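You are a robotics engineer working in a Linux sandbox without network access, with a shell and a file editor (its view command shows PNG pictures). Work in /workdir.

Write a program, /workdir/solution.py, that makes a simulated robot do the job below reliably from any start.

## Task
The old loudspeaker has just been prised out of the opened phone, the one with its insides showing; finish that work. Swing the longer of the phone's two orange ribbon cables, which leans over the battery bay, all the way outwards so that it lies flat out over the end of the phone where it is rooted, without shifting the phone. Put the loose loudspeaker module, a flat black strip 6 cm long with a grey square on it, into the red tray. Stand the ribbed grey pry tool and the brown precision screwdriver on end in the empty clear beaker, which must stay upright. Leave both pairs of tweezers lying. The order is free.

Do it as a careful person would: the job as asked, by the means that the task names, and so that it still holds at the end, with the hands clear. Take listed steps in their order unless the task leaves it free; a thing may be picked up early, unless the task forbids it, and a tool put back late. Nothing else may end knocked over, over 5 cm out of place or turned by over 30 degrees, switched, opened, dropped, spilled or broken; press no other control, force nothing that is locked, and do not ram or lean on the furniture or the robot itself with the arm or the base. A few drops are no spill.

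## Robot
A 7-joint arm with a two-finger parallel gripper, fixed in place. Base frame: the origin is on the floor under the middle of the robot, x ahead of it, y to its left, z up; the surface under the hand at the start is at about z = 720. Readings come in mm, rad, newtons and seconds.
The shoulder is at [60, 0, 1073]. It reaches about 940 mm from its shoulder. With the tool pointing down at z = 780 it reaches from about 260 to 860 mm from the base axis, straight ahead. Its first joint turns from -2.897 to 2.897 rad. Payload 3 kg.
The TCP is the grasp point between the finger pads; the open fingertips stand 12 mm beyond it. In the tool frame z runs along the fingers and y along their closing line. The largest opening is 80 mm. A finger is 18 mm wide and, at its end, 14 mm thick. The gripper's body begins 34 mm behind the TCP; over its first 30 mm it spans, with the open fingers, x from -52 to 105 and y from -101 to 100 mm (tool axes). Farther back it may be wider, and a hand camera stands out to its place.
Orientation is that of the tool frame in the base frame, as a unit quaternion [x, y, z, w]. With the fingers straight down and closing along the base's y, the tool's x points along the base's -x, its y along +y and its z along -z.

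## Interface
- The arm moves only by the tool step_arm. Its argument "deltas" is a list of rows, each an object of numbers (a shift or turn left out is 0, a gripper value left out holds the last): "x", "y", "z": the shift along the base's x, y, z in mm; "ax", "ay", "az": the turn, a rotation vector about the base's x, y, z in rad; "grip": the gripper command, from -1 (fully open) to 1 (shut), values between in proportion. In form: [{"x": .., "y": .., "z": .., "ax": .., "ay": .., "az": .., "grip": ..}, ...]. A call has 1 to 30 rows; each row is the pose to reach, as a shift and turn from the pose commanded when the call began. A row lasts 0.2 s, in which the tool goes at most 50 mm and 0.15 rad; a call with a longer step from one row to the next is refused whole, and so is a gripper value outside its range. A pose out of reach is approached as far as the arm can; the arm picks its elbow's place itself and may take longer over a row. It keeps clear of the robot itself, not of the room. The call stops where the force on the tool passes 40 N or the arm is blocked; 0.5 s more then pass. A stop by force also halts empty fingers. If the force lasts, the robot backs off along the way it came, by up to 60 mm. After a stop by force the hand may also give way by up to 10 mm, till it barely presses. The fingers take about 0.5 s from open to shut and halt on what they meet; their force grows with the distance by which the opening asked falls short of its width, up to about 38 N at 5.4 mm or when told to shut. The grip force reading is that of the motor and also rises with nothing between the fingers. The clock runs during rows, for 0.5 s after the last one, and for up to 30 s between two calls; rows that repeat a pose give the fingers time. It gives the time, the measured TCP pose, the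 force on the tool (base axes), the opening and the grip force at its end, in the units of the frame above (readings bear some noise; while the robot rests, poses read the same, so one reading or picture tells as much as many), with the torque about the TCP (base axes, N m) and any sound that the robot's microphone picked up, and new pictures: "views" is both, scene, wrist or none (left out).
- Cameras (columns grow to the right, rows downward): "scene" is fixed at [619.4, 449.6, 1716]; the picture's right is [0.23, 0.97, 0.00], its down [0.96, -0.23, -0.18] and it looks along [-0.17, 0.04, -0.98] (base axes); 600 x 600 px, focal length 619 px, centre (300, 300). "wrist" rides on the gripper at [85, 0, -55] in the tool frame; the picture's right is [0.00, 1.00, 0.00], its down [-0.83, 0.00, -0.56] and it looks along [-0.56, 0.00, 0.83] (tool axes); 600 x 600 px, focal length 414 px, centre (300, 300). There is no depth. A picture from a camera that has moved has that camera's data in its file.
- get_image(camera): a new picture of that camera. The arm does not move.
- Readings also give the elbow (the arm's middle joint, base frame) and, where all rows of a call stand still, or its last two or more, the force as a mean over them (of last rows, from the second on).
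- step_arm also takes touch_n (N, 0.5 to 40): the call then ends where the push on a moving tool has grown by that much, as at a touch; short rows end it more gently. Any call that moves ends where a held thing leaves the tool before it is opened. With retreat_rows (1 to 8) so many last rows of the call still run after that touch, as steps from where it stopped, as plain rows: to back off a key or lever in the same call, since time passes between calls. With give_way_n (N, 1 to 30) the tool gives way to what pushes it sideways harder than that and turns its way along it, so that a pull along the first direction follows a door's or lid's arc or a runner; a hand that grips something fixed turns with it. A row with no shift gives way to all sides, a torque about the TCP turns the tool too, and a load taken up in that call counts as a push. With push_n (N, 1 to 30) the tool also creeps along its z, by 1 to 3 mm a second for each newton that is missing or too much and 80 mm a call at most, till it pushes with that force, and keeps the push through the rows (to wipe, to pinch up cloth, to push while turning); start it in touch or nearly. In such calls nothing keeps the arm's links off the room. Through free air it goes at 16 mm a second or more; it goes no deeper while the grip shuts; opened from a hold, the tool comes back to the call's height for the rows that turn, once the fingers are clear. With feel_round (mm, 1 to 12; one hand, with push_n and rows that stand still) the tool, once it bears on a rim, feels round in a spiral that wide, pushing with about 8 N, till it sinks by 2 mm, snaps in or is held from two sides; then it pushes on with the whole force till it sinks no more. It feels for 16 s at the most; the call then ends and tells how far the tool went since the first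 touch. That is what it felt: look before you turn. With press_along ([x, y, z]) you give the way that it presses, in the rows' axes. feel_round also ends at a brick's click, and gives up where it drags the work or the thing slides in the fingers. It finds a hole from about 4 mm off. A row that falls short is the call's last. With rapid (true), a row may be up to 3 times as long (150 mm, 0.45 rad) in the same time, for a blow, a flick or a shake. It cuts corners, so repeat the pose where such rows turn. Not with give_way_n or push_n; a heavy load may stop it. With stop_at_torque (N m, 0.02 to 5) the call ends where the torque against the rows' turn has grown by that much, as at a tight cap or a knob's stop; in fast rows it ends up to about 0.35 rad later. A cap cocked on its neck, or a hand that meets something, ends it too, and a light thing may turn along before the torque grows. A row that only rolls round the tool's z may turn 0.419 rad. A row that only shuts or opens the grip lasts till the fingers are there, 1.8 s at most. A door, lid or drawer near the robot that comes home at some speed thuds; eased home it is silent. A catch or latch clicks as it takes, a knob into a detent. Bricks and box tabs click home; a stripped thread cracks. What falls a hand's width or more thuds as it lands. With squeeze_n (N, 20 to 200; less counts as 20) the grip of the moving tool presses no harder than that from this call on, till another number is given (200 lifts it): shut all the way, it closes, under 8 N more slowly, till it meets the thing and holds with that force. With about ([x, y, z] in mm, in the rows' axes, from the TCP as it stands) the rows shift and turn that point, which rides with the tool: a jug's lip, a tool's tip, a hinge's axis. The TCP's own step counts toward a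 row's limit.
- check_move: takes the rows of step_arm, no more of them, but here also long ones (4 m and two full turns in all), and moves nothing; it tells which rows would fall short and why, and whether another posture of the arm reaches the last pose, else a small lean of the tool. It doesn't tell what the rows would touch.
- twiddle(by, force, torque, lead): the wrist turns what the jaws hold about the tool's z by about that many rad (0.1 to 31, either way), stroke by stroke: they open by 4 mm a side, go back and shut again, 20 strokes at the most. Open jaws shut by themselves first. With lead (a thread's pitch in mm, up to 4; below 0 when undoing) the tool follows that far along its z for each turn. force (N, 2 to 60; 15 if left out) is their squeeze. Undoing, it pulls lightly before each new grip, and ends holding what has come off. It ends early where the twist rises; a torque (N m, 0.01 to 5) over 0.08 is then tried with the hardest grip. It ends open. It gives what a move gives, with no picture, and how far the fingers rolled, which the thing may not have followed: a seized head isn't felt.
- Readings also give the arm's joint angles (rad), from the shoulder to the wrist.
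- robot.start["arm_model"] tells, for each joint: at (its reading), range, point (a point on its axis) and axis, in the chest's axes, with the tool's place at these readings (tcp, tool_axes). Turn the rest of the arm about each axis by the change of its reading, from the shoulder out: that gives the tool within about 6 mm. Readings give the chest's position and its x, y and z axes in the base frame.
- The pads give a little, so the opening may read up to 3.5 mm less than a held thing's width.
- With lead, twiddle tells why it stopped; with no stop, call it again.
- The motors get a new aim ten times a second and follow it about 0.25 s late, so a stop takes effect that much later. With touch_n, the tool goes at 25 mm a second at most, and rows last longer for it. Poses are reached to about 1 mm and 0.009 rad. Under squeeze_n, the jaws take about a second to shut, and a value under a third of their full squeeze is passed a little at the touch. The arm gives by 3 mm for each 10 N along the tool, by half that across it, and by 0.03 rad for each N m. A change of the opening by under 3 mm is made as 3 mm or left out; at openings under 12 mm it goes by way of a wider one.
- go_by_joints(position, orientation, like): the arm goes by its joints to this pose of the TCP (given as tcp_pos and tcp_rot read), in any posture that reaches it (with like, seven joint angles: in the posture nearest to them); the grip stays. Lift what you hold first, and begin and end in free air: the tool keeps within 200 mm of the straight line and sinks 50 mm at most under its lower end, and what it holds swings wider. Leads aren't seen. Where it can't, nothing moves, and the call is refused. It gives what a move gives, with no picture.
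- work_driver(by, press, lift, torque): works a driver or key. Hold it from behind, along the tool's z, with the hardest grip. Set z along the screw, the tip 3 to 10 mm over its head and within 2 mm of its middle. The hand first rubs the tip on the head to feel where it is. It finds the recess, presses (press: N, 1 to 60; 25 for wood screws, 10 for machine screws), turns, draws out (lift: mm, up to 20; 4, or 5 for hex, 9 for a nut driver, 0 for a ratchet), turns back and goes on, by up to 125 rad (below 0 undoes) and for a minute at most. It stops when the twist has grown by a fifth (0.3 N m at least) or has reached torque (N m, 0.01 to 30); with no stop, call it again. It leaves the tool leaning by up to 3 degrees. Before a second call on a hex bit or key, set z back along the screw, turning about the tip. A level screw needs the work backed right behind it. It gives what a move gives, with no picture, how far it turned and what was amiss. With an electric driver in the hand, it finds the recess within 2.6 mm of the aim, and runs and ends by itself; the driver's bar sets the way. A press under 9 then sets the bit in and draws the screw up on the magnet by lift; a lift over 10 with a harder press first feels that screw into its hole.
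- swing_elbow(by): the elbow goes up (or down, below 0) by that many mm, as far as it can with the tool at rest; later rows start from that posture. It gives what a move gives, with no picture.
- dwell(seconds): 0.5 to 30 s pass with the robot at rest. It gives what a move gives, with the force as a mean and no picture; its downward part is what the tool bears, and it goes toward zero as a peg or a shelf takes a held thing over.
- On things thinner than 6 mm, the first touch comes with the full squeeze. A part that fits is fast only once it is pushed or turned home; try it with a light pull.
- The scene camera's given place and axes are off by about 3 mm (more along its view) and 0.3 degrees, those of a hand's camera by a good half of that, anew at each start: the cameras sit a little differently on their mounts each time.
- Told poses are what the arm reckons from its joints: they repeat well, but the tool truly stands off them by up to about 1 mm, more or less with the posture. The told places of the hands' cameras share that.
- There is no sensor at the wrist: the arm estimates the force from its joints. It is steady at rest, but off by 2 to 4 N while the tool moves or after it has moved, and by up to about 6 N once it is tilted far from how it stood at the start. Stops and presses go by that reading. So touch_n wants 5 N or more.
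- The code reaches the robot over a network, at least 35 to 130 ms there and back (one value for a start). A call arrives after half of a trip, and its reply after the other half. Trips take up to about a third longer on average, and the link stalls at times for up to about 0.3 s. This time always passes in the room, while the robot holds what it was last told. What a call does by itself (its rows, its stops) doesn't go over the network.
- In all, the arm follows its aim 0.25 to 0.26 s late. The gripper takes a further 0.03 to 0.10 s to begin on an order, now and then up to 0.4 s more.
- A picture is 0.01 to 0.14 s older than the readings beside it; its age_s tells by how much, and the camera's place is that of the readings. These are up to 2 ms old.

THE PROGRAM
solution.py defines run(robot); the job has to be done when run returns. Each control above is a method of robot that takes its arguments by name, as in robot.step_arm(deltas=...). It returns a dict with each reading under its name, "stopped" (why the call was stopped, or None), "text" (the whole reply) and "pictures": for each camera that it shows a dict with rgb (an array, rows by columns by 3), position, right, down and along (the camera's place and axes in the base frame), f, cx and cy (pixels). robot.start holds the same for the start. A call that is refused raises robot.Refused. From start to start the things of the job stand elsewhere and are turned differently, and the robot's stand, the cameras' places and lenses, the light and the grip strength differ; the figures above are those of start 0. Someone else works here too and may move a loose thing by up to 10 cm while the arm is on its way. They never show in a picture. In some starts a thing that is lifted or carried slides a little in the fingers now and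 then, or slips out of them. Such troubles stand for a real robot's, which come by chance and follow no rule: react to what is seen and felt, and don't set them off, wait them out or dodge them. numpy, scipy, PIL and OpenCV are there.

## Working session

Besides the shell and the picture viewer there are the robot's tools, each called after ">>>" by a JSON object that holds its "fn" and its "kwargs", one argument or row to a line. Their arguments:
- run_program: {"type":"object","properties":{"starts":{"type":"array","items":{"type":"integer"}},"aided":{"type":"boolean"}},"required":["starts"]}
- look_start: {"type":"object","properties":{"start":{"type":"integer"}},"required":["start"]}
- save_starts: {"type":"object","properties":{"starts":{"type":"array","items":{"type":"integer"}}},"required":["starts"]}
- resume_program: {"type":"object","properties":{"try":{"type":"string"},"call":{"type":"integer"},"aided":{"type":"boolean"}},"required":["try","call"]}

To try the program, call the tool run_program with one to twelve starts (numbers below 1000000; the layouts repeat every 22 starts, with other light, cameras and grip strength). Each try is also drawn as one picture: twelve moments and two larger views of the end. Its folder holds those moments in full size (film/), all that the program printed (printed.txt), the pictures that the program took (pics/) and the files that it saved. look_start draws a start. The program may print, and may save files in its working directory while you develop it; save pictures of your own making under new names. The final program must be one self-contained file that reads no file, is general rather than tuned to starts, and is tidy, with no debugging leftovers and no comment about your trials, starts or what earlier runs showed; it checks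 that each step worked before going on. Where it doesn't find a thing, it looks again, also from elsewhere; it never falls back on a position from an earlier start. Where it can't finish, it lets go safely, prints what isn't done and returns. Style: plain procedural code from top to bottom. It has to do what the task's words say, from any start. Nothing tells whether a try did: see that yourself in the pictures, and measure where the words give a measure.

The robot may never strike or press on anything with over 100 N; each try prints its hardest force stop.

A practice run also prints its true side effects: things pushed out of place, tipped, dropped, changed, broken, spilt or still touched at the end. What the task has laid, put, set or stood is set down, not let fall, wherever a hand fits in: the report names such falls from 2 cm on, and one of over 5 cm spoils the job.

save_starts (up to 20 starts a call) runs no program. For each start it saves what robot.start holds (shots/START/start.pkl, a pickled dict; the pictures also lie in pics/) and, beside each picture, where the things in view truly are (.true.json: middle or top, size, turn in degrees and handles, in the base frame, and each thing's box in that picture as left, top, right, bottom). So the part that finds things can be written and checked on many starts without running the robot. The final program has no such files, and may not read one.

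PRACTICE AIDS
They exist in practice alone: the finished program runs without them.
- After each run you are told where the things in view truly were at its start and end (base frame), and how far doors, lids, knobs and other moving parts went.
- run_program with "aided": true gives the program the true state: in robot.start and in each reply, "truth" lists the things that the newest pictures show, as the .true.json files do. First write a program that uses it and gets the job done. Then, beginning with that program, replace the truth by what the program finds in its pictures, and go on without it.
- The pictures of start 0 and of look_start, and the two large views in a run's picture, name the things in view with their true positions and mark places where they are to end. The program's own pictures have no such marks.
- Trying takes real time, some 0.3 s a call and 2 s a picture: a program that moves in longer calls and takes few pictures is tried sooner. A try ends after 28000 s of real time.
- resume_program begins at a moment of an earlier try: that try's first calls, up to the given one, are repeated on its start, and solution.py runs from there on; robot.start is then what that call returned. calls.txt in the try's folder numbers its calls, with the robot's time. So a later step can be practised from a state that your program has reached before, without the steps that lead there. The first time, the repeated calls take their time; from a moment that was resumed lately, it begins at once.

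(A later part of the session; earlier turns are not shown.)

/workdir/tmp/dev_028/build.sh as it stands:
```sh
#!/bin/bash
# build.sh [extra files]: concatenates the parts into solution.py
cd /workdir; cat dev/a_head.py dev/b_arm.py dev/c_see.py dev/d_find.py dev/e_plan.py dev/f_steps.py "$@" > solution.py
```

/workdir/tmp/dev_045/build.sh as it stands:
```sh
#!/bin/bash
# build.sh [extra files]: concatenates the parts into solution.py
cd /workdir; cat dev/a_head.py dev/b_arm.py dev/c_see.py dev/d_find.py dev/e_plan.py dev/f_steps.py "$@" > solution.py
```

```bash
cd /workdir && sed -n 860,1330p solution.py
```

```text
    height = points[..., 2] - TABLE
    radius = np.linalg.norm((points - job.beaker.place)[..., :2], axis=-1)
    wall = np.interp(height, (0, BEAKER_HEIGHT), (BEAKER_FOOT, BEAKER_RADIUS)) - 2
    bulky = distance_on(job.bulky, points)
    sideways = (np.maximum(radius - BEAKER_RADIUS, wall - radius), np.abs(outside(TRAY, job.tray, points) + 4) - 4,
                bulky, bulky, distance_on(job.flat, points))
    tops = (BEAKER_HEIGHT, TRAY_HEIGHT, BULKY_HEIGHT, 160, 9)
    return np.stack([np.where((side > 0) & (height > top), np.hypot(side, height - top), np.maximum(side, height - top))
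                     for side, top in zip(sideways, tops)], -1)


def crowding(least_gaps):
    """The cost of coming that near to each kind of thing; meeting the beaker or the tray is out of the question."""
    costs = np.maximum(0, [10, 8, 7, 0, 2] - least_gaps) ** 2 * [0.15, 0.12, 0.08, 0.0002, 0.15]
    return costs.sum(-1) + 99 * (least_gaps[..., :2] < (0.5, 2)).any(-1)


def strain(job, joints):
    """The cost of postures with the elbow folded tightly or the hand rolled nearly to its end."""
    roll = np.abs(joints[..., 6] - job.model["range"][6].mean())
    return 4 * (np.maximum(0, joints[..., 3] - 2.5) + np.maximum(0, roll - 2.4))


def cheapest(job, options, load_margin=0.0):
    """Of options with poses, an opening and a cost, the best that the arm reaches with hand, load and forearm clear.

    After a failure, places that were tried before cost more, and tighter places are taken into account.
    """
    starts = np.array([option.poses[0][0] for option in options])
    repeats = (np.linalg.norm(starts[:, None] - job.tried, axis=2) < 7).sum(1)
    for option, count in zip(options, repeats):
        option.cost += 2.0 * count
    options = sorted(options, key=lambda option: option.cost)
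    best, best_cost = None, 16.0 + 2.0 * repeats.max() + 6.0 * job.attempt
    for first in range(0, len(options), 150):
        batch = [option for option in options[first:first + 150] if option.cost < best_cost]
        if not batch:
            break
        places, frames = (np.array([[pose[k] for pose in option.poses] for option in batch]) for k in (0, 1))
        to_base = np.swapaxes(frames, 2, 3)
        hands = np.array([hand_shape(option.opening) for option in batch])
        least = gaps(job, places[:, :, None] + hands[:, None] @ to_base).min((1, 2))
        if len(job.load):
            loads = places[:, :1, None] + job.load @ to_base[:, :1]
            least = np.minimum(least, gaps(job, loads).min((1, 2)) - load_margin)
        over_table = (places[:, :, None] + HAND_BODY @ to_base)[..., 2].min((1, 2)) - TABLE
        costs = [option.cost for option in batch] + crowding(least) + 0.3 * np.maximum(0, 8 - over_table) ** 2
        hopeful = np.flatnonzero(costs < best_cost)
        if not len(hopeful):
            continue
        joints, reached = postures(job, places[hopeful].reshape(-1, 3), frames[hopeful].reshape(-1, 3, 3))
        elbow, wrist, flange = np.moveaxis(forward(job, joints)[2][:, (3, 5, 6)], 1, 0)
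        arm = np.stack([flange] + [wrist + (elbow - wrist) * share for share in (0, 0.15, 0.3, 0.5)], 1)
        arm = (arm[:, :, None] + 65 * np.vstack([np.eye(3), -np.eye(3)])).reshape(len(hopeful), -1, 3)
        joints = joints.reshape(len(hopeful), -1, 7)
        leaps = np.abs(np.diff(joints, axis=1)).max((1, 2), initial=0)
        carry = 0.7 * np.maximum(0, np.abs(joints[:, 0] - job.joints).max(1) - 2) * bool(job.width)
        costs = (costs[hopeful] + crowding(gaps(job, arm).min(1) - [10, 10, 10, 10, 20]) + strain(job, joints).max(1)
                 + carry + 99 * (~reached.reshape(len(hopeful), -1).all(1) | (leaps > 3.0)))
        if costs.min() < best_cost:
            best, best_cost = batch[hopeful[costs.argmin()]], costs.min()
    check(best, "there is no room for the hand")
    job.tried = np.vstack([job.tried, best.poses[0][0]])
    return best


def carried(pose, thing, to):
    """The pose after moving along with a thing from one place and heading to another."""
    spin = turn(UP * (to.heading - thing.heading))
    return to.place + spin @ (pose[0] - thing.place), spin @ pose[1]


def grasp_pose(spot, frame, opening, height):
    """The pose with the fingertips on the table in which the pads meet a thing of that height at the spot."""
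    lowest = (hand_shape(opening)[:2 * len(FINGER)] @ frame[2]).min()
    pad = PAD @ frame.T
    miss = np.abs(pad[:, 2] - lowest - height)
    contact = pad[miss < miss.min() + 0.7].mean(0)
    return spot - [contact[0], contact[1], lowest], frame


def speaker_grasps(thing):
    """Ways to take the loudspeaker by its sides or ends; only a nearly upright hand fits into the tray.

    Fingers that close on it askew turn it as they close, which works best when they stand upright.
    """
    options = []
    for quarter, skew, lean in product(range(4), np.arange(-6, 7) * 0.125, np.arange(-0.87, 0.6, 0.087)):
        if quarter % 2 and abs(skew) > 0.4:
            continue
        width = 59.0 if quarter % 2 else SPEAKER.width
        opening = min(width + 14 + 30 * abs(skew), 79.0)
        frame = hand_axes(thing.heading + quarter * np.pi / 2 + skew, lean)
        place = grasp_pose(thing.place, frame, opening, SPEAKER.middle)[0]
        cost = 2 * abs(lean) + abs(skew) * (4 + 20 * abs(lean)) + quarter % 2
        options += [SimpleNamespace(poses=[(place + hold * level(thing.heading), frame)], opening=opening, width=width,
                                    cost=cost + 0.03 * abs(hold), final=abs(lean) < 0.36)
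                    for hold in ((0,) if quarter % 2 or abs(skew) > 0.3 else SPEAKER.holds)]
    return options


def tool_grasps(shape, thing, draw=0.0):
    """Ways to take a tool, then drawing it back; only a slanting hold near its top can stand it in the beaker."""
    along = level(thing.heading)
    options = []
    for side, lean, roll in product((0, np.pi), np.arange(-0.87, 0.6, 0.087), np.arange(-5, 6) * 0.047):
        opening = shape.width + max(7.5, 13 - 50 * abs(roll))
        bite = shape.middle - (opening / 2 + 14) * abs(roll)
        if bite < 1.2:
            continue
        frame = hand_axes(thing.heading + side, lean, roll)
        place = grasp_pose(thing.place, frame, opening, shape.middle)[0]
        forwards = np.arcsin(frame[:, 2] @ along)
        for hold in shape.holds:
            final = hold <= shape.top and forwards > 0.5 and bite > 4
            cost = 0.4 * (shape.middle - bite)
            if final:
                cost += 3 * abs(forwards - 0.76) + 0.05 * (hold - shape.holds[0])
            else:
                cost += abs(lean) + 0.01 * abs(hold + 15)
            poses = [(place + hold * along, frame)]
            if draw:
                poses.append((place + (hold - draw) * along + (1 + 15 * abs(roll)) * UP,
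                              hand_axes(thing.heading + side, lean, 1.6 * roll)))
            options.append(SimpleNamespace(poses=poses, opening=opening, width=shape.width, cost=cost, final=final))
    return options


def grasps(job, shape, thing):
    """Ways to take a thing; the pry tool is drawn out from under whatever lies on its blade."""
    if shape is SPEAKER:
        return speaker_grasps(thing)
    blade = thing.place + np.outer((55, 65, 75), level(thing.heading))
    return tool_grasps(shape, thing, 24.0 if shape is PRY and distance_on(job.flat, blade).min() < 14 else 0.0)


def choose_drag(job, shape, thing):
    """Poses in which an edge of the shut fingertips bears across a thing and draws it lengthwise into the open."""
    along = level(thing.heading)
    options = []
    for stroke in (-90, -60, -35, 35, 60, 90):
        shift = stroke / 2 if shape is SPEAKER else stroke            # the flat strip slips under the fingers
        track = thing.place + np.outer(outline(shape)[stroke > 0] + np.linspace(0.1, 1, 20) * shift, along)
        room, clearance = gaps(job, thing.place + shift * along)[:3].min(), gaps(job, track).min(0)
        blocked = clearance[:2].min() < 0 or distance_on(job.brink, track).min() < 10
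        cost = 0.05 * max(0, 120 - room) + 0.3 * np.clip(5 - clearance[4], 0, 15) + 99 * blocked
        for skew, lean in product(ALL_ROUND, (0, -0.25, 0.25, -0.5, 0.5, -0.75)):
            if shape is SPEAKER or not lean or abs(np.cos(skew)) > 0.45:
                frame = hand_axes(thing.heading + skew, lean)
                place = grasp_pose(thing.place + 2 * shape.middle * UP, frame, 0.0, 0.0)[0]
                options += [SimpleNamespace(poses=[(place + (hold + k * stroke) * along, frame) for k in (0, 0.5, 1)],
                                            cost=cost + abs(lean) + 0.02 * hold * np.sign(stroke), opening=0.0,
                                            place=thing.place + shift * along) for hold in shape.holds]
    return cheapest(job, options)


def choose_free_spot(job, shape, thing, grasp):
    """A pose that lays the held thing on bare wood, where a final grasp has room."""
    spots = grid(thing.place, 330, 15.0).reshape(-1, 3)
    spots = spots[(gaps(job, spots)[:, 0] > 40) & (outside(TRAY, job.tray, spots) > 40)]
    spots = spots[distance_on(job.flat, spots) > 12]
    u0, u1, v0, v1 = outline(shape)
    footprint = block((u0, u1), (v0, v1), (0, 0), 5)
    regrasp = min(grasps(job, shape, thing), key=lambda option: (not option.final, option.cost)).poses[0]
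    options = []
    for twist in ALL_ROUND - np.pi:
        room = distance_on(job.flat, spots[:, None] + footprint @ turn(UP * (thing.heading + twist)).T).min(1)
        costs = (0.012 * np.maximum(0, 26 - room) ** 2 + 0.004 * np.linalg.norm(spots - thing.place, axis=1)
                 + 0.3 * abs(twist))
        for k in np.flatnonzero(room > 4):
            to = SimpleNamespace(place=spots[k], heading=thing.heading + twist)
            options.append(SimpleNamespace(poses=[carried(grasp.poses[0], thing, to), carried(regrasp, thing, to)],
                                           opening=grasp.width + 14, cost=costs[k], place=to.place))
    check(options, "there is no free spot on the table")
    return cheapest(job, options)


def choose_spot_in_tray(job, thing, grasp):
    """A pose that lays the held loudspeaker on the tray's floor, best one that is reached low over the rim."""
    options = []
    for along, across, twist in product((0, -25, 25, -55, 55), (0, -25, 25, -50, 50), ALL_ROUND):
        spot = job.tray.place + turn(UP * job.tray.heading) @ [along, across, TRAY_FLOOR]
        place, frame = carried(grasp.poses[0], thing, SimpleNamespace(place=spot, heading=job.tray.heading + twist))
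        fall = (skimming(job, place, frame, thinning=3) - place)[2]
        cost = (0.006 * np.hypot(along, across) + 0.1 * np.linalg.norm(turn_between(job.frame, frame))
                + 0.015 * fall + 1.5 * (fall > TRAY_HEIGHT + 4))
        for tilt in (0, 0.15, 0.3):
            tilted = turn(np.cross(level(bearing(spot - job.shoulder)), UP) * tilt) @ frame
            lowest = (np.vstack([job.load, hand_shape(grasp.width)]) @ tilted[2]).min()
            options.append(SimpleNamespace(poses=[(np.array([*place[:2], spot[2] - lowest]), tilted)], place=spot,
                                           opening=grasp.width + 12, cost=cost + 10 * tilt))
    return cheapest(job, options, load_margin=10.0)


def choose_spot_in_beaker(job, foot, down):
    """A pose that holds the tool on end in the beaker, leaning a little away from the hand.

    The tool's lower end and its direction are given in the tool frame.
    """
    taken = job.beaker.place + np.vstack([np.zeros((0, 3)), *job.stood.values()])
    across = UP - down[2] * down
    across /= np.linalg.norm(across)
    own = np.column_stack([down, across, np.cross(down, across)])
    options = []
    for heading, tilt in product(ALL_ROUND, (0.08, 0.16, 0.24)):
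        ahead = level(heading)
        left = np.cross(UP, ahead)
        frame = turn(left * tilt) @ np.column_stack([-UP, ahead, -left]) @ own.T
        aside = np.linalg.norm(turn_between(job.frame, frame))
        for back, side, drop in product((4, 11, 18), (0, -15, 15) if len(taken) else (0,), (0, 4, 8, 11, 14, 17, 24)):
            spot = job.beaker.place - back * ahead + side * left + (BEAKER_FLOOR + drop) * UP
            shaft = spot + np.outer((0, 40, 80, 120), ahead * tilt)
            near = np.linalg.norm((taken[:, None] - shaft)[..., :2], axis=2).min(initial=99)
            cost = 0.4 * drop + 0.02 * back + 0.15 * aside + 0.03 * max(0, 17 - near) ** 2
            poses = [(at - frame @ foot, frame) for at in (spot, np.array([*spot[:2], CEILING + 20]))]
            options.append(SimpleNamespace(poses=poses, cost=cost, drop=drop, opening=20.0))
    return cheapest(job, options, load_margin=5.0)


def cable_point(phone, angle, radius):
    """A point of the straight cable when it stands at that angle from lying flat outwards."""
    own = np.stack([np.cos(angle), 0.15 + 0.12 * np.cos(angle), np.sin(angle)], -1) * np.expand_dims(radius, -1)
    return phone.place + (HINGE + own) @ turn(UP * phone.heading).T


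def sweep_pose(phone, degrees, radius, lean, roll, spin, last_spin):
    """The pose of the shut fingers at a point of the sweep. They start out slanting and end upright."""
    share = np.clip((150 - degrees) / 75, 0, 1)
    frame = (hand_axes(phone.heading + np.pi, -lean * (1 - share), roll * (1 - share))
             @ turn(UP * (spin + (last_spin - spin) * share)))
    return cable_point(phone, np.radians(degrees), radius) - 12 * frame[:, 2], frame


def choose_sweep(job, phone):
    """Poses that slip the fingertips under the cable's free end, swing it over and smooth it down."""
    arc = [(165, 102), (162, 89)] + [(a, np.interp(a, (0, 30, 90, 160), (46, 55, 72, 76))) for a in range(160, 0, -6)]
    arc.append((1, 46))
    options = []
    for lean, roll, spin, extra in product((0.7, 0.58, 0.46, 0.34), (0, -0.2, 0.2, -0.4, 0.4),
                                           (0, -0.4, 0.4, -0.8, 0.8), (0, -0.5, 0.5, -1.0, 1.0)):
        hand = lean, roll, spin, spin + extra
        options.append(SimpleNamespace(poses=[sweep_pose(phone, *arc[k], *hand) for k in (0, 2, 5, 9, 14, 22, -1)],
                                       cost=10 * (0.7 - lean) + 4 * abs(roll) + 2.5 * abs(spin) + 0.5 * abs(extra),
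                                       opening=0.0, hand=hand))
    hand = cheapest(job, options).hand
    return [sweep_pose(phone, *station, *hand) for station in arc]


# ---------------------------------------------------------------- the steps

def confirm(job, shape, thing):
    """The thing as the hand camera sees it from close by, which must be where it was."""
    job.view = take(job, "wrist")
    seen = refine(job.view, shape, thing)
    if shape in TOOLS:
        seen = trace(job.view, shape, seen)
    shows = (seen.score > 0.6 * shape.least and np.linalg.norm(seen.place - thing.place) < 7
             and abs(seen.heading - thing.heading) < 0.08)
    doubt(job, shows, thing.place, f"the {shape.name} does not show where it was")
    return seen if shows else thing


def swing_cable(job, shape):
    job.phone = locate(job, shape, job.phone.place)
    job.flat = chart_flat(job, shape, job.phone)
    poses = choose_sweep(job, job.phone)
    travel(job, poses[0][0] + 60 * UP, poses[0][1], opening=0.0)
    confirm(job, shape, job.phone)
    check(move(job, *poses[0], pace=8.0), "the fingers did not get to the cable")
    way = path(poses, 8.0)
    check(follow(job, way[:-4]), "the fingers were stopped on their way round")
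    follow(job, path(way[-5:], 1.5), touch_n=6)
    move(job, job.place + 40 * UP, pace=10.0)


def cable_angle(job, shape):
    """The angle in degrees by which the long cable stands up from lying flat outwards.

    It is judged from the side, and from other sides if glare hides its colour.
    """
    angles, radii = np.meshgrid(np.arange(-14, 171, 1.0), np.arange(30, 86, 2.0), indexing="ij")
    for aside in (-1.57, 1.57, -2.2, 0.95):
        if look(job, cable_point(job.phone, 0.0, 30.0), 230, facing=job.phone.heading + aside):
            phone = search(job.view, shape, job.phone.place, 130)[0]
            layers = sample(job.view, cable_point(phone, np.radians(angles), radii))
            orange = ((layers[..., 1] > 0.2) & (layers[..., 2] < 0.05)).mean(1)
            if phone.score > 0.4 * shape.least and orange.max() > 0.6:
                job.phone = phone
                return angles[orange > orange.max() - 0.1, 0].mean()
    raise RuntimeError("the cable does not show stretched out")


def check_cable(job, shape):
    check(cable_angle(job, shape) < 7, "the cable does not lie flat")


def pick_up(job, shape, thing, grasp):
    """Takes the thing and lifts it a little; returns it and the grasp as they were just before."""
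    travel(job, grasp.poses[0][0] + 60 * UP, grasp.poses[0][1], grasp.opening)
    seen = confirm(job, shape, thing)
    grasp.poses = [carried(pose, thing, seen) for pose in grasp.poses]
    place, frame = grasp.poses[0]
    move(job, place + 60 * UP, frame)
    check(lower(job, place, 4.0) < min(2.5 + 4 * job.attempt, 13), "the fingers met something above the table")
    grip(job, 0.0)
    check(abs(job.opening - grasp.width + 1.0) < 4.5 and not job.reply["stopped"],
          f"the fingers did not close on the {shape.name}")
    if shape in TOOLS and (job.place + job.frame @ job.camera_at)[2] > TABLE + 35:        # unless it is seen end on
        view = take(job, "wrist")                 # it may have been slid along between the open fingers
        doubt(job, soundness(view, shape, trace(view, shape, seen)) > 0.3, seen.place, f"the {shape.name} has shifted")
    u0, u1, v0, v1 = outline(shape)
    body = block((u0, u1), (v0, v1), (0, 2 * shape.middle), 8) @ turn(UP * seen.heading).T
    job.load, job.width = (seen.place + body - job.place) @ job.frame, job.opening
    job.origin = grasp.poses[0] = job.place, job.frame
    for place, frame in grasp.poses[1:]:
        check(move(job, place, frame, pace=4.0), f"the {shape.name} is caught")
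        job.origin = job.place, job.frame
    move(job, job.place + 25 * UP, pace=6.0)
    return seen


def let_go(job, opening):
    """Opens the fingers and lifts the hand straight off."""
    job.load, job.width = np.zeros((0, 3)), 0.0
    grip(job, opening)
    move(job, job.place + 30 * UP, pace=6.0)


def lay_down(job, place, frame):
    travel(job, place + 30 * UP, frame)
    check(lower(job, place, 8.0) < 8, "something is in the way where it was to be laid")
    move(job, job.place + 1.2 * UP)
    let_go(job, job.width + 13)


def drag(job, shape, thing):
    """Draws a thing out of a corner where the hand can't grasp it; returns where it should lie now."""
    plan = choose_drag(job, shape, thing)
    place, frame = plan.poses[0]
    travel(job, place + 55 * UP, frame, plan.opening)
    confirm(job, shape, thing)
    check(lower(job, place, 4.0) < 4, f"the fingers met something above the {shape.name}")
    move(job, job.place + plan.poses[-1][0] - place, pace=5.0, push_n=5, press_along=[0, 0, -1])
    move(job, job.place + 30 * UP, pace=6.0)
    return plan.place


def fetch(job, shape):
    """Gets the thing into a final grasp, by way of a free spot on the table if it lies awkwardly."""
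    for detour in (3.0, 7.0, 9.0):
        thing = locate(job, shape, job.hints.pop(shape.name, None))
        chart_bench(job, shape, thing)
        job.flat = chart_flat(job, shape, thing)
        options = grasps(job, shape, thing)
        for option in options:
            option.cost += 0 if option.final else detour
        try:
            grasp = cheapest(job, options)
        except RuntimeError:
            if job.attempt < 2 or outside(TRAY, job.tray, thing.place) < 0:
                raise
            job.hints[shape.name] = drag(job, shape, thing)
            continue
        thing = pick_up(job, shape, thing, grasp)
        if grasp.final:
            return thing, grasp
        spot = choose_free_spot(job, shape, thing, grasp)
        lay_down(job, *spot.poses[0])
        job.hints[shape.name] = spot.place
    raise RuntimeError(f"no good hold on the {shape.name}")


def stow_speaker(job, shape):
    job.tray = locate(job, TRAY, job.tray.place)
    thing, grasp = fetch(job, shape)
    job.flat = NOTHING
    lay_down(job, *choose_spot_in_tray(job, thing, grasp).poses[0])


def check_speaker(job, shape):
    job.tray = locate(job, TRAY, job.tray.place)
    seen = search(job.view, shape, job.tray.place, 110)[0]
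    check(seen.score > shape.least and outside(TRAY, job.tray, seen.place) < -10,
          f"the {shape.name} is not in the tray")


def stand_tool(job, shape):
    thing, grasp = fetch(job, shape)
    place, frame = grasp.poses[0]
    down = level(thing.heading) @ frame
    foot = (thing.place + shape.middle * UP - place) @ frame + outline(shape)[1] * down
    job.flat = NOTHING
    spot = choose_spot_in_beaker(job, foot, down)
    place, frame = spot.poses[0]
    travel(job, place + 45 * UP, frame)
    walls = walls_show(take(job, "wrist"), job.beaker)
    doubt(job, walls > 0.3, job.beaker.place, "the beaker does not show around the tool")
    check(lower(job, place, 0.0 if spot.drop else 6.0) < 12, f"the {shape.name} does not go down into the beaker")
    let_go(job, spot.opening)


def check_tool(job, shape):
    """Looks into the beaker, from above and if need be from three sides."""
    job.stood.pop(shape.name, None)
    job.beaker = locate(job, BEAKER, job.beaker.place)
    for facing in (None, np.pi, np.pi / 2, 0.0):
        if facing is None or look(job, job.beaker.place + 50 * UP, 220, facing=facing):
            seen = standing(job.view, shape, job.beaker)
            if seen.score > (0.45 if facing is None else 0.55):
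                job.stood[shape.name] = seen.axis - job.beaker.place
                return
    raise RuntimeError(f"the {shape.name} does not stand in the beaker")


def put_back(job):
    lay_down(job, *job.origin)


def free_hand(job):
    """Sets down what is still held right where the hand is, and opens the fingers."""
    if job.width:
        job.width = 0.0
        lower(job, np.array([*job.place[:2], TABLE + 12]), 0.0)
    let_go(job, min(max(job.opening + 6, 22.0), 80.0))


def succeeds(job, action, *arguments):
    """Runs an action, and tells its trouble if there is any."""
    try:
        action(job, *arguments)
    except Exception as trouble:
        print(f"{action.__name__}: {trouble}")
        return False
    return True


def accomplish(job, shape, step, verify):
    """Tries a step until its result is seen to hold."""
    for job.attempt in range(6):
        if succeeds(job, survey) and not succeeds(job, step, shape):
            if job.opening < job.width - 4:
                job.width, job.hints[shape.name] = 0.0, job.place
            if not (job.width and succeeds(job, put_back)):
                succeeds(job, free_hand)
        if job.phone and succeeds(job, verify, shape):
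            return True
    return False


def run(robot):
    model = {key: np.array(value, float) for key, value in robot.start["arm_model"].items()}
    chest = np.array(robot.start["chest position"], float)
    camera = robot.start["pictures"]["scene"]
    eye, sight = np.array(camera["position"], float), np.array(camera["along"], float)
    job = SimpleNamespace(robot=robot, model=model, chest=chest, shoulder=chest + model["point"][1], eye=eye,
                          middle=eye + sight * (TABLE - eye[2]) / sight[2], scene_shift=np.zeros(3),
                          camera_at=CAMERA_AT, beaker=None, phone=None, load=np.zeros((0, 3)), width=0.0,
                          bulky=NOTHING, hints={}, stood={}, tried=np.zeros((0, 3)), doubted={})
    note(job, robot.start)
    job.camera_at = camera_place(job, robot.start["pictures"]["wrist"])
    steps = (("lay the ribbon cable out flat", PHONE, swing_cable, check_cable),
             ("put the loudspeaker into the tray", SPEAKER, stow_speaker, check_speaker),
             ("stand the screwdriver in the beaker", DRIVER, stand_tool, check_tool),
             ("stand the pry tool in the beaker", PRY, stand_tool, check_tool))
    for _, shape, step, verify in steps:
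        accomplish(job, shape, step, verify)
    undone = [title for title, shape, step, verify in steps
              if not (job.phone and succeeds(job, verify, shape) or accomplish(job, shape, step, verify))]
    succeeds(job, move, raised(job, job.place, job.frame))
    print("Not done: " + "; ".join(undone) if undone else "All done.")
```

```bash
cd /workdir && cat dev/x_drop.py && dev/build.sh dev/y_debug.py dev/x_drop.py && wc -l solution.py
```

```text
# ---- practice only: lets the held thing go at random moments
_follow = follow
_drop = SimpleNamespace(rng=None, left={}, rows=None, held=False)
def follow(job, poses, opening=None, **options):
    d = _drop
    if d.rng is None: d.rng = np.random.default_rng(int(job.robot.start["pictures"]["scene"]["rgb"].sum()) + DROP_SEED)
    if not job.width: d.held = False
    elif not d.held:
        d.held = True; key = round(np.ptp(job.load, axis=0).max() / 45) if False else len(job.load)
        d.left.setdefault(key, 2)
        d.rows = None
        if d.left[key] and d.rng.random() < 0.6:
            d.left[key] -= 1; d.rows = int(d.rng.integers(8, 32))
    if job.width and d.rows is not None:
        if d.rows < len(poses) and d.rows < 25 and not options:
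            k = d.rows; d.rows = None; rows = []
            for i, (place, frame) in enumerate(poses[:k + 3]):
                rows.append(dict(zip(("x", "y", "z", "ax", "ay", "az"), map(float, [*(place - job.place), *turn_between(job.frame, frame)]))))
                if i >= k: rows[-1]["grip"] = float(1 - (job.width + 8) / 40)
            note(job, job.robot.step_arm(deltas=rows))
            note(job, job.robot.step_arm(deltas=[{"grip": 1.0}] * 2))
            _say("  DROP at", job.place, job.opening)
            check(job.opening > job.width - 4, "it slipped out of the fingers")
            return _follow(job, poses[k + 3:], opening, **options)
        d.rows = max(0, d.rows - len(poses))
    return _follow(job, poses, opening, **options)
DROP_SEED = 0
1436 solution.py
```

>>> {"fn": "run_program", "kwargs": {
  "starts": [110,125,131,134],
  "aided": true
}}

```text
start 110: the program ran to its end; ended at 1428 s after 465 calls; force stops 0; side effects: pry tool was dropped, not set down; picture: runs/050_start110/film.png
truly, at the start (base frame, mm): wide orange flat cable middle [421.0, 450.0, 734.0], turned to 158.0 degrees (shut 0.0, open 180.0); old loudspeaker module middle [537.0, 500.0, 722.0], turned -90.0 degrees; red job tray middle [635.0, 330.0, 745.0], turned -90.0 degrees; ribbed pry tool middle [401.0, 685.0, 724.0], turned 171.0 degrees; clear water beaker middle [624.0, 571.0, 778.0], turned -81.0 degrees; precision screwdriver middle [439.0, 644.0, 726.0], turned -37.0 degrees; brackets drawer middle [599.0, 117.0, 788.0], slid to 0.0 (shut 0.0, open 105.0); old phone battery pull tab middle [487.0, 306.0, 722.0], turned to -9.0 degrees (shut -9.0, open 180.0); old phone battery middle [458.0, 334.0, 722.0], turned -136.0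 degrees; small parts cabinet middle [595.0, 30.0, 798.0], turned 90.0 degrees; scrap drawer middle [599.0, 117.0, 737.0], slid to 0.0 (shut 0.0, open 105.0); old phone battery lead middle [480.0, 385.0, 723.0], turned to -0.1 degrees (shut -10.0, open 170.0); wide cable middle middle [423.0, 478.0, 747.0], turned to -7.1 degrees (shut -25.0, open 1.0); wide cable plug middle [424.0, 503.0, 764.0], turned to -11.0 degrees (shut -25.0, open 1.0); front camera module middle [480.0, 456.0, 722.0], turned -57.0 degrees; short brown flat cable middle [371.0, 456.0, 723.0], turned to -0.0 degrees (shut 0.0, open 100.0)
truly, at the end (base frame, mm): wide orange flat cable middle [426.0, 416.0, 727.0], turned to 1.6 degrees (shut 0.0, open 180.0); old loudspeaker module middle [609.0, 305.0, 726.0], turned 150.0 degrees; red job tray middle [635.0, 330.0, 745.0], turned -90.0 degrees; ribbed pry tool middle [580.0, 564.0, 724.0], turned -77.0 degrees; clear water beaker middle [624.0, 571.0, 778.0], turned -81.0 degrees; precision screwdriver middle [631.0, 580.0, 776.0], turned 46.0 degrees; swivel cap middle [643.0, 592.0, 832.0], turned to -36.6 degrees (shut 0.0, open 360.0); blue flux box middle [561.0, 694.0, 750.0], turned -46.0 degrees; white pry card middle [519.0, 613.0, 720.0], turned -90.0 degrees; small steel bracket middle [492.0, 520.0, 720.0], turned -90.0 degrees; solder paste box middle [529.0, 713.0, 738.0], turned -115.0 degrees; wipes box middle [602.0, 755.0, 761.0], turned -47.0 degrees; navy tin lid middle [499.0, 733.0, 736.0], turned -90.0 degrees; front camera module middle [480.0, 456.0, 722.0], turned -57.0 degrees; clear parts tub middle [560.0, 748.0, 750.0], turned -46.0 degrees; amber heat tape roll middle [533.0, 758.0, 740.0], turned -90.0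 degrees
truly, parts that move: wide orange flat cable turns from 0 (shut) to 180 (open) degrees: 158 at the start, 1.6 to 158 on the way, 1.6 at the end; brackets drawer slides from 0 (shut) to 105 (open) mm: 0 at the start, 0 to 0 on the way, 0 at the end; old phone battery pull tab turns from -9 (shut) to 180 (open) degrees: -9 at the start, -9 to -9 on the way, -9 at the end; scrap drawer slides from 0 (shut) to 105 (open) mm: 0 at the start, 0 to 0 on the way, 0 at the end; old phone battery lead turns from -10 (shut) to 170 (open) degrees: -0.1 at the start, -0.1 to -0.1 on the way, -0.1 at the end; wide cable middle turns from -25 (shut) to 1 (open) degrees: -7.1 at the start, -25 to -1.7 on the way, -1.7 at the end; wide cable plug turns from -25 (shut) to 1 (open) degrees: -11 at the start, -25 to -8.4 on the way, -8.4 at the end; short brown flat cable turns from 0 (shut) to 100 (open) degrees: -0 at the start, -0 to -0 on the way, -0 at the end
stow_speaker: it slipped out of the fingers
check_speaker: the loudspeaker is not in the tray
stand_tool: it slipped out of the fingers
check_tool: the screwdriver does not stand in the beaker
stand_tool: the screwdriver has shifted
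check_tool: the screwdriver does not stand in the beaker
stand_tool: it slipped out of the fingers
check_tool: the screwdriver does not stand in the beaker
stand_tool: it slipped out of the fingers
check_tool: the pry tool does not stand in the beaker
stand_tool: there is no room for the hand
check_tool: the pry tool does not stand in the beaker
stand_tool: there is no room for the hand
check_tool: the pry tool does not stand in the beaker
stand_tool: there is no room for the hand
check_tool: the pry tool does not stand in the beaker
stand_tool: there is no room for the hand
check_tool: the pry tool does not stand in the beaker
stand_tool: there is no room for the hand
check_tool: the pry tool does not stand in the beaker
check_tool: the pry tool does not stand in the beaker
stand_tool: there is no room for the hand
check_tool: the pry tool does not stand in the beaker
stand_tool: there is no room for the hand
check_tool: the pry tool does not stand in the beaker
stand_tool: there is no room for the hand
check_tool: the pry tool does not stand in the beaker
stand_tool: there is no room for the hand
check_tool: the pry tool does not stand in the beaker
stand_tool: there is no room for the hand
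check_tool: the pry tool does not stand in the beaker
stand_tool: there is no room for the hand
check_tool: the pry tool does not stand in the beaker
Not done: stand the pry tool in the beaker

start 125: the program ran to its end; ended at 1250 s after 467 calls; force stops 0; side effects: none; picture: runs/050_start125/film.png
truly, at the start (base frame, mm): wide orange flat cable middle [545.0, 91.0, 734.0], turned to 158.0 degrees (shut 0.0, open 180.0); old loudspeaker module middle [663.0, 45.0, 722.0], turned -135.0 degrees; red job tray middle [612.0, -145.0, 745.0], turned -135.0 degrees; ribbed pry tool middle [697.0, 272.0, 724.0], turned 126.0 degrees; clear water beaker middle [925.0, 64.0, 778.0], turned 136.0 degrees; precision screwdriver middle [694.0, 216.0, 726.0], turned -82.0 degrees; wide cable plug middle [585.0, 127.0, 764.0], turned to -11.0 degrees (shut -25.0, open 1.0); wide cable middle middle [566.0, 110.0, 747.0], turned to -7.1 degrees (shut -25.0, open 1.0); short brown flat cable middle [514.0, 131.0, 723.0], turned to -0.0 degrees (shut 0.0, open 100.0); old phone battery middle [489.0, -17.0, 722.0], turned 179.0 degrees; opened phone middle [551.0, 132.0, 724.0], turned -137.0 degrees; old phone battery lead middle [541.0, 4.0, 723.0], turned to -0.1 degrees (shut -10.0, open 170.0); old phone battery pull tab middle [490.0, -57.0, 722.0], turned to -9.0 degrees (shut -9.0, open 180.0); front camera module middle [591.0, 54.0, 722.0], turned -102.0 degrees
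truly, at the end (base frame, mm): wide orange flat cable middle [525.0, 64.0, 727.0], turned to 1.0 degrees (shut 0.0, open 180.0); old loudspeaker module middle [612.0, -144.0, 726.0], turned -134.0 degrees; red job tray middle [612.0, -145.0, 745.0], turned -135.0 degrees; ribbed pry tool middle [942.0, 71.0, 800.0], turned 32.0 degrees; clear water beaker middle [926.0, 65.0, 778.0], turned 137.0 degrees; precision screwdriver middle [920.0, 62.0, 770.0], turned -28.0 degrees; swivel cap middle [948.0, 47.0, 819.0], turned to 83.6 degrees (shut 0.0, open 360.0); wipes box middle [890.0, 179.0, 761.0], turned -92.0 degrees; blue flux box middle [818.0, 164.0, 750.0], turned -90.0 degrees; black port tester middle [890.0, 179.0, 736.0], turned -89.0 degrees; stickers box middle [896.0, 226.0, 754.0], turned -89.0 degrees; clear parts tub middle [856.0, 204.0, 750.0], turned -90.0 degrees; solder paste box middle [809.0, 201.0, 738.0], turned -159.0 degrees; amber heat tape roll middle [843.0, 230.0, 740.0], turned -134.0 degrees; red phone middle [909.0, -60.0, 724.0], turned -127.0 degrees; black circuit board middle [1036.0, 46.0, 721.0], turned -143.0 degrees
truly, parts that move: wide orange flat cable turns from 0 (shut) to 180 (open) degrees: 158 at the start, 1 to 158 on the way, 1 at the end; wide cable plug turns from -25 (shut) to 1 (open) degrees: -11 at the start, -25 to -7.8 on the way, -7.8 at the end; wide cable middle turns from -25 (shut) to 1 (open) degrees: -7.1 at the start, -25 to -0.9 on the way, -0.9 at the end; short brown flat cable turns from 0 (shut) to 100 (open) degrees: -0 at the start, -0 to -0 on the way, -0 at the end; old phone battery lead turns from -10 (shut) to 170 (open) degrees: -0.1 at the start, -0.1 to -0.1 on the way, -0.1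 at the end; old phone battery pull tab turns from -9 (shut) to 180 (open) degrees: -9 at the start, -9 to -9 on the way, -9 at the end; ports drawer slides from 0 (shut) to 105 (open) mm: 0 at the start, 0 to 0 on the way, 0 at the end; brackets drawer slides from 0 (shut) to 105 (open) mm: 0 at the start, 0 to 0 on the way, 0 at the end
stand_tool: it slipped out of the fingers
check_tool: the screwdriver does not stand in the beaker
stand_tool: the screwdriver does not show where it was
check_tool: the screwdriver does not stand in the beaker
stand_tool: the screwdriver has shifted
check_tool: the screwdriver does not stand in the beaker
stand_tool: the screwdriver is nowhere to be seen
check_tool: the screwdriver does not stand in the beaker
stand_tool: the screwdriver is nowhere to be seen
check_tool: the screwdriver does not stand in the beaker
stand_tool: the screwdriver is nowhere to be seen
check_tool: the screwdriver does not stand in the beaker
stand_tool: it slipped out of the fingers
check_tool: the pry tool does not stand in the beaker
stand_tool: it slipped out of the fingers
check_tool: the pry tool does not stand in the beaker
check_tool: the screwdriver does not stand in the beaker
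stand_tool: it slipped out of the fingers
check_tool: the screwdriver does not stand in the beaker
All done.

start 131: the program ran to its end; ended at 711 s after 262 calls; force stops 0; side effects: none; picture: runs/050_start131/film.png
truly, at the start (base frame, mm): wide orange flat cable middle [471.0, 500.0, 734.0], turned to 158.0 degrees (shut 0.0, open 180.0); old loudspeaker module middle [587.0, 550.0, 722.0], turned -90.0 degrees; red job tray middle [758.0, 351.0, 745.0], turned 96.0 degrees; ribbed pry tool middle [451.0, 735.0, 724.0], turned 171.0 degrees; clear water beaker middle [680.0, 574.0, 778.0], turned -17.0 degrees; precision screwdriver middle [489.0, 694.0, 726.0], turned -37.0 degrees
truly, at the end (base frame, mm): wide orange flat cable middle [476.0, 467.0, 727.0], turned to 0.4 degrees (shut 0.0, open 180.0); old loudspeaker module middle [758.0, 351.0, 726.0], turned 6.0 degrees; red job tray middle [758.0, 351.0, 745.0], turned 96.0 degrees; ribbed pry tool middle [680.0, 586.0, 794.0], turned -147.0 degrees; clear water beaker middle [680.0, 574.0, 778.0], turned -17.0 degrees; precision screwdriver middle [678.0, 570.0, 769.0], turned 37.0 degrees; swivel cap middle [704.0, 590.0, 818.0], turned to 6.1 degrees (shut 0.0, open 360.0); small steel bracket middle [544.0, 571.0, 720.0], turned -90.0 degrees; white pry card middle [569.0, 663.0, 720.0], turned -90.0 degrees; blue flux box middle [611.0, 744.0, 750.0], turned -46.0 degrees; old phone battery lead middle [530.0, 435.0, 723.0], turned to -0.1 degrees (shut -10.0, open 170.0); sim eject pin middle [517.0, 706.0, 720.0], turned -90.0 degrees; solder paste box middle [579.0, 763.0, 738.0], turned -115.0 degrees; opened phone middle [446.0, 534.0, 724.0], turned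 -92.0 degrees; teal phone middle [835.0, 540.0, 724.0], turned -94.0 degrees; wipes box middle [652.0, 805.0, 761.0], turned -47.0 degrees
truly, parts that move: wide orange flat cable turns from 0 (shut) to 180 (open) degrees: 158 at the start, 0.4 to 158 on the way, 0.4 at the end; old phone battery pull tab turns from -9 (shut) to 180 (open) degrees: -9 at the start, -9 to -9 on the way, -9 at the end; ports drawer slides from 0 (shut) to 105 (open) mm: 0 at the start, 0 to 0 on the way, 0 at the end; short brown flat cable turns from 0 (shut) to 100 (open) degrees: -0 at the start, -0 to -0 on the way, -0 at the end; cameras drawer slides from 0 (shut) to 105 (open) mm: 0 at the start, 0 to 0 on the way, 0 at the end; brackets drawer slides from 0 (shut) to 105 (open) mm: 0 at the start, 0 to 0 on the way, 0 at the end; wide cable middle turns from -25 (shut) to 1 (open) degrees: -7.1 at the start, -25 to -4.1 on the way, -4.1 at the end; wide cable plug turns from -25 (shut) to 1 (open) degrees: -11 at the start, -25 to 1 on the way, 1 at the end
stow_speaker: it slipped out of the fingers
check_speaker: the loudspeaker is not in the tray
stand_tool: it slipped out of the fingers
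check_tool: the screwdriver does not stand in the beaker
stand_tool: it slipped out of the fingers
check_tool: the screwdriver does not stand in the beaker
stand_tool: it slipped out of the fingers
check_tool: the pry tool does not stand in the beaker
All done.

start 134: the program ran to its end; ended at 588 s after 224 calls; force stops 0; side effects: none; picture: runs/050_start134/film.png
truly, at the start (base frame, mm): wide orange flat cable middle [421.0, 350.0, 734.0], turned to 158.0 degrees (shut 0.0, open 180.0); old loudspeaker module middle [537.0, 400.0, 722.0], turned -90.0 degrees; red job tray middle [818.0, 195.0, 745.0], turned 175.0 degrees; ribbed pry tool middle [401.0, 585.0, 724.0], turned 171.0 degrees; clear water beaker middle [643.0, 481.0, 778.0], turned -167.0 degrees; precision screwdriver middle [439.0, 544.0, 726.0], turned -37.0 degrees; wide cable plug middle [424.0, 403.0, 764.0], turned to -11.0 degrees (shut -25.0, open 1.0); fine tweezer leaf middle [385.0, 518.0, 724.0], turned to 8.2 degrees (shut 0.0, open 8.0); wide cable middle middle [423.0, 378.0, 747.0], turned to -7.1 degrees (shut -25.0, open 1.0); fine tweezers middle [393.0, 525.0, 724.0], turned 1.0 degrees; perforated tweezer leaf middle [391.0, 557.0, 726.0], turned to 1.7 degrees (shut 0.0, open 2.0); perforated tweezers middle [383.0, 562.0, 723.0], turned 147.0 degrees; opened phone middle [396.0, 383.0, 724.0], turned -92.0 degrees; short brown flat cable middle [371.0, 356.0, 723.0], turned to -0.0 degrees (shut 0.0, open 100.0); swivel cap middle [485.0, 508.0, 728.0], turned to 0.0 degrees (shut 0.0, open 360.0); old blue toothbrush middle [397.0, 654.0, 727.0], turned -90.0 degrees
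truly, at the end (base frame, mm): wide orange flat cable middle [426.0, 316.0, 727.0], turned to -0.0 degrees (shut 0.0, open 180.0); old loudspeaker module middle [793.0, 197.0, 726.0], turned -95.0 degrees; red job tray middle [819.0, 195.0, 745.0], turned 175.0 degrees; ribbed pry tool middle [646.0, 502.0, 800.0], turned -60.0 degrees; clear water beaker middle [643.0, 481.0, 778.0], turned -167.0 degrees; precision screwdriver middle [636.0, 492.0, 777.0], turned 118.0 degrees; swivel cap middle [629.0, 506.0, 833.0], turned to 8.1 degrees (shut 0.0, open 360.0); blue flux box middle [561.0, 594.0, 750.0], turned -46.0 degrees; white pry card middle [519.0, 513.0, 720.0], turned -90.0 degrees; small steel bracket middle [492.0, 420.0, 720.0], turned -90.0 degrees; solder paste box middle [529.0, 613.0, 738.0], turned -115.0 degrees; wipes box middle [602.0, 655.0, 761.0], turned -47.0 degrees; front camera module middle [480.0, 356.0, 722.0], turned -57.0 degrees; sim eject pin middle [467.0, 556.0, 720.0], turned -90.0 degrees; clear parts tub middle [560.0, 648.0, 750.0], turned -46.0 degrees; red phone middle [785.0, 500.0, 724.0], turned -82.0 degrees
truly, parts that move: wide orange flat cable turns from 0 (shut) to 180 (open) degrees: 158 at the start, -0 to 158 on the way, -0 at the end; wide cable plug turns from -25 (shut) to 1 (open) degrees: -11 at the start, -25 to 1 on the way, 1 at the end; fine tweezer leaf turns from 0 (shut) to 8 (open) degrees: 8.2 at the start, 8.2 to 8.2 on the way, 8.2 at the end; wide cable middle turns from -25 (shut) to 1 (open) degrees: -7.1 at the start, -25 to -3.7 on the way, -3.7 at the end; perforated tweezer leaf turns from 0 (shut) to 2 (open) degrees: 1.7 at the start, 1.7 to 1.7 on the way, 1.7 at the end; short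 brown flat cable turns from 0 (shut) to 100 (open) degrees: -0 at the start, -0 to -0 on the way, -0 at the end; swivel cap turns from 0 (shut) to 360 (open) degrees: 0 at the start, -2.2 to 13.5 on the way, 8.1 at the end; old phone battery pull tab turns from -9 (shut) to 180 (open) degrees: -9 at the start, -9 to -9 on the way, -9 at the end
stow_speaker: it slipped out of the fingers
check_speaker: the loudspeaker is not in the tray
stand_tool: it slipped out of the fingers
check_tool: the screwdriver does not stand in the beaker
stand_tool: it slipped out of the fingers
check_tool: the pry tool does not stand in the beaker
All done.
```

```bash
cd /workdir && cat tmp/views.py tmp/pics.py tmp/lib.py dev/y_debug.py; grep -n "DROP\|nowhere\|shifted\|does not show" runs/050_start125/log.txt | head -30; wc -l runs/050_start125/log.txt; grep -n "DROP\|no room" runs/050_start110/log.txt | head
```

```text
import sys,pickle,cv2,numpy as np
def load(run):
    V=pickle.load(open(f'runs/{run}/views.pkl','rb'))
    for v in V: v['pic']['rgb']=cv2.imdecode(v['pic']['png'],1)
    return V
if __name__=='__main__':
    ims=[]
    for a in sys.argv[1:]:
        run,ids=a.split(':'); V=load(run)
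        for i in ids.split(','):
            im=V[int(i)]['pic']['rgb'][...,::-1].copy(); cv2.putText(im,f'{run} v{i}',(5,18),0,0.55,(255,0,255),2); ims.append(im)
    n=min(3,len(ims))
    while len(ims)%n: ims.append(ims[0]*0)
    cv2.imwrite('tmp/a.png',np.vstack([np.hstack(ims[i:i+n]) for i in range(0,len(ims),n)]))
import sys,cv2,glob,numpy as np
run=sys.argv[1]; size=int(sys.argv[3]) if len(sys.argv)>3 else 450; ims=[]
for i in sys.argv[2].split(','):
    f=sorted(glob.glob(f'runs/{run}/pics/{int(i):03d}_*.png'))[-1]; im=cv2.resize(cv2.imread(f),(size,size),interpolation=cv2.INTER_AREA); cv2.putText(im,i,(5,18),0,0.6,(255,0,255),2); ims.append(im)
n=min(1800//size,len(ims))
while len(ims)%n: ims.append(ims[0]*0)
cv2.imwrite('tmp/a.png',np.vstack([np.hstack(ims[i:i+n]) for i in range(0,len(ims),n)]))
import sys,glob,pickle,numpy as np
sys.path.insert(0,'tmp'); sys.path.insert(0,'.')
from views import load
np.set_printoptions(precision=2,suppress=True,linewidth=200)
exec(''.join(open(f'dev/{n}.py').read() for n in 'a_head b_arm c_see d_find e_plan f_steps'.split()))
NAMES={"opened phone": "wide orange flat cable", "loudspeaker": "old loudspeaker module", "screwdriver": "precision screwdriver","pry tool": "ribbed pry tool", "beaker": "clear water beaker", "red tray": "red job tray"}
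_load=load
def load(r):
    V=_load(r)
    if 'camera_at' not in V[0]:
        v=next(v for v in V if v['camera']=='wrist')
        at=camera_place(SimpleNamespace(**v,camera_at=CAMERA_AT),v['pic'])
        for v in V: v['camera_at']=at
    return V
def view_of(v): return read_picture(SimpleNamespace(**v),v['pic'],v['camera'])
def truth(v,shape):
    for t in v['truth'] or []:
        if t['name']==NAMES[shape.name]: return t
def true_thing(v,shape):
    t=truth(v,shape)
    if not t: return None
    h=np.radians(t.get('yaw') or 0)+(np.pi if shape is DRIVER else 0)
    c=np.array([*t['centre'][:2],TABLE])-(5*level(h) if shape is DRIVER else 0)
    return SimpleNamespace(place=c,heading=h,z=t['centre'][2])
def runs(*ps): return [r.split('/')[1] for p in ps for r in sorted(glob.glob(f'runs/{p}_start*')) if glob.glob(r+'/views.pkl')]
import json
def newjob():
    st=pickle.load(open('shots/0/start.pkl','rb'))
    model={k:np.array(v,float) for k,v in st['arm_model'].items()}; chest=np.array(st['chest position'],float)
    job=SimpleNamespace(model=model,chest=chest,shoulder=chest+model['point'][1],scene_shift=np.zeros(3),camera_at=CAMERA_AT,load=np.zeros((0,3)),width=0.0,hints={},stood={},tried=np.zeros((0,3)),doubted={},attempt=0)
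    note(job,st); return job
def saved(job,run,name,opening=22.0):
    p=json.load(open(f'runs/{run}/pics/{name}.json')); p['rgb']=cv2.imread(f'runs/{run}/pics/{name}.png')[...,::-1].copy()
    cam=name.split('_')[1]
    if cam=='wrist':
        own=np.array([[0,1,0],np.cross(CAMERA_ALONG,[0,1,0]),CAMERA_ALONG]); job.frame=np.array([p['right'],p['down'],p['along']]).T@own
        job.place=np.array(p['position'])-job.frame@CAMERA_AT; job.opening=opening
    else:
        eye,s=np.array(p['position']),np.array(p['along']); job.middle=eye+s*(TABLE-eye[2])/s[2]
    return read_picture(job,p,cam)


# ---- development logging (never part of the final program)
import pickle as _pk, time as _tm, traceback as _tb
np.set_printoptions(precision=1, suppress=True, linewidth=200)
_log = open("log.txt", "w"); _J = [None]; _views = []
_NAMES = {"opened phone": "wide orange flat cable", "loudspeaker": "old loudspeaker module", "screwdriver": "precision screwdriver",
          "pry tool": "ribbed pry tool", "beaker": "clear water beaker", "red tray": "red job tray"}
def _say(*a):
    print("%5.0f" % (_J[0].reply["clock"] if _J[0] else 0), *a, file=_log, flush=True)
def _wrap(name, after):
    f = globals()[name]
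    def g(*a, **k):
        try:
            r = f(*a, **k)
        except RuntimeError as e:
            _say("  !", name, e); raise
        try: after(r, *a, **k)
        except Exception: _say(_tb.format_exc())
        return r
    globals()[name] = g
_note = note
def note(job, reply):
    _J[0] = job; _note(job, reply)
    if reply.get("stopped") and "as much as was asked" not in reply["stopped"]: _say("  STOP", reply["stopped"][:150], job.place, job.opening, reply["ft_force"], np.round(job.joints, 2).tolist())
_last = {}
def take(job, camera):
    r = job.robot.get_image(camera=camera); pic = r["pictures"][camera]
    job.truth = {t["name"]: t for t in r.get("truth") or []}
    for n in _NAMES.values():
        if n in job.truth:
            t = job.truth[n]; now = (t["centre"], t.get("yaw"), t.get("tilt"), t.get("now"))
            if n in _last and (np.abs(np.subtract(now[0], _last[n][0])).max() > 2.5): _say("    truth", n, now, t.get("foot_top_z"))
            if n not in _last or np.abs(np.subtract(now[0], _last[n][0])).max() > 2.5: _last[n] = now
    view = read_picture(job, pic, camera)
    view.number = len(_views)
    _views.append(dict(camera=camera, pic=pic, truth=r.get("truth"), place=job.place, frame=job.frame, opening=job.opening, load=job.load, camera_at=job.camera_at, clock=job.reply["clock"]))
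    return view
def _err(job, shape, thing):
    t = job.truth.get(_NAMES[shape.name])
    if not t or shape is PHONE: return ""
    c = np.array(t["centre"]) - (5 * level(np.radians(t["yaw"] + 180)) if shape is DRIVER else 0)
    return "err %s" % own_coordinates(thing, c)[:2]
def _search(r, view, shape, centre, half, count=1):
    _say("  search", shape.name, "v%d" % view.number, "scene" if half > 400 else "wrist", " ".join("%.2f" % t.score for t in r), r[0].place[:2], "%.0f" % np.degrees(r[0].heading), _err(_J[0], shape, r[0]))
_wrap("search", _search)
_wrap("confirm", lambda r, job, shape, thing: _say("  confirm", shape.name, "v%d %.2f" % (job.view.number, r.score), own_coordinates(thing, r.place)[:2], "%.3f" % (r.heading - thing.heading), _err(job, shape, r)))
_wrap("cheapest", lambda r, job, *a, **k: _say("  plan %.1f" % r.cost, np.minimum(np.min([gaps(job, p + hand_shape(r.opening) @ f.T).min(0) for p, f in r.poses], 0), 99), "z", np.round(r.poses[0][1][:, 2] * 100).astype(int), "roll %.2f" % r.poses[0][1][2, 1], r.poses[0][0],
      {k: np.round(np.array(v, float), 2).tolist() for k, v in vars(r).items() if k in ("final", "drop", "hand", "opening")}))
_wrap("lower", lambda r, job, place, beyond: _say("  lower %.1f" % r, "touch" if job.reply["stopped"] else "free", job.reply["ft_force"]))
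_wrap("grip", lambda r, job, opening: _say("  grip", opening, "->", job.opening, job.reply["grasp_force"], np.round(job.joints, 2).tolist()))
_wrap("cable_angle", lambda r, job, shape: _say("  cable %.1f" % r, "v%d" % (len(_views) - 1), job.truth.get("wide orange flat cable", {}).get("now")))
_wrap("standing", lambda r, view, shape, beaker: _say("  standing", shape.name, "v%d %.2f" % (view.number, r.score), (r.axis[-1] - beaker.place)[:2], (r.axis[0] - beaker.place)[:2]))
_wrap("doubt", lambda r, job, ok, place, trouble: ok or _say("  doubt yields", trouble))
_sound = soundness
def soundness(view, shape, thing):
    r = _sound(view, shape, thing)
    if _J[0].opening < 14 and _J[0].place[2] < TABLE + 35: _say("  sound", shape.name, "v%d %.2f" % (view.number, r), _err(_J[0], shape, thing))
    return r
_wrap("walls_show", lambda r, view, beaker: _say("  walls v%d %.2f" % (view.number, r)))
def _route(r, job, place, frame):
    if job.width: _say("  route", *["%.0f" % ((p + job.load @ f.T)[:, 2].min() - TABLE) for p, f in r[0]])
_wrap("route", _route)
for _n in ("survey", "swing_cable", "stow_speaker", "stand_tool", "put_back", "free_hand", "check_cable", "check_speaker", "check_tool"):
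    _wrap(_n, lambda r, *a, _n=_n: _say(_n, "done", "cpu %.0f" % _tm.process_time()))
    globals()[_n].__name__ = _n
_run = run
def run(robot):
    g = robot.go_by_joints
    def gj(**k):
        _say("  go_by_joints", _J[0].joints, np.array(k["like"]), _J[0].place, np.array(k["position"])); return g(**k)
    try: robot.go_by_joints = gj
    except Exception: pass
    try: _run(robot)
    finally:
        for v in _views:
            v["pic"] = dict(v["pic"]); v["pic"]["png"] = cv2.imencode(".png", v["pic"].pop("rgb"))[1]
        _pk.dump(_views, open("views.pkl", "wb"))
58:  212   DROP at [887.2  46.6 955.5] 0.0
86:  310   ! doubt the screwdriver does not show where it was
87:  310   ! confirm the screwdriver does not show where it was
88:  310   ! stand_tool the screwdriver does not show where it was
117:  420   ! doubt the screwdriver has shifted
118:  420   ! stand_tool the screwdriver has shifted
145:  525   ! stand_tool the screwdriver is nowhere to be seen
172:  629   ! stand_tool the screwdriver is nowhere to be seen
198:  726   ! stand_tool the screwdriver is nowhere to be seen
218:  810   DROP at [713.  246.1 758.9] 0.0
252:  932   DROP at [533.  116.1 804.1] 0.0
312: 1130   doubt yields the screwdriver does not show where it was
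318: 1149   DROP at [822.6  52.6 911. ] 0.0
352 runs/050_start125/log.txt
68:  207   DROP at [307.4 512.9 738.6] 8.4
124:  401   DROP at [308.4 561.7 733.4] 10.9
179:  596   DROP at [311.4 521.3 735.1] 7.8
190:  639   DROP at [ 613.9  558.2 1029.1] 0.0
210:  696   ! cheapest there is no room for the hand
211:  696   ! stand_tool there is no room for the hand
227:  760   ! cheapest there is no room for the hand
228:  760   ! cheapest there is no room for the hand
229:  760   ! stand_tool there is no room for the hand
245:  827   ! cheapest there is no room for the hand
```

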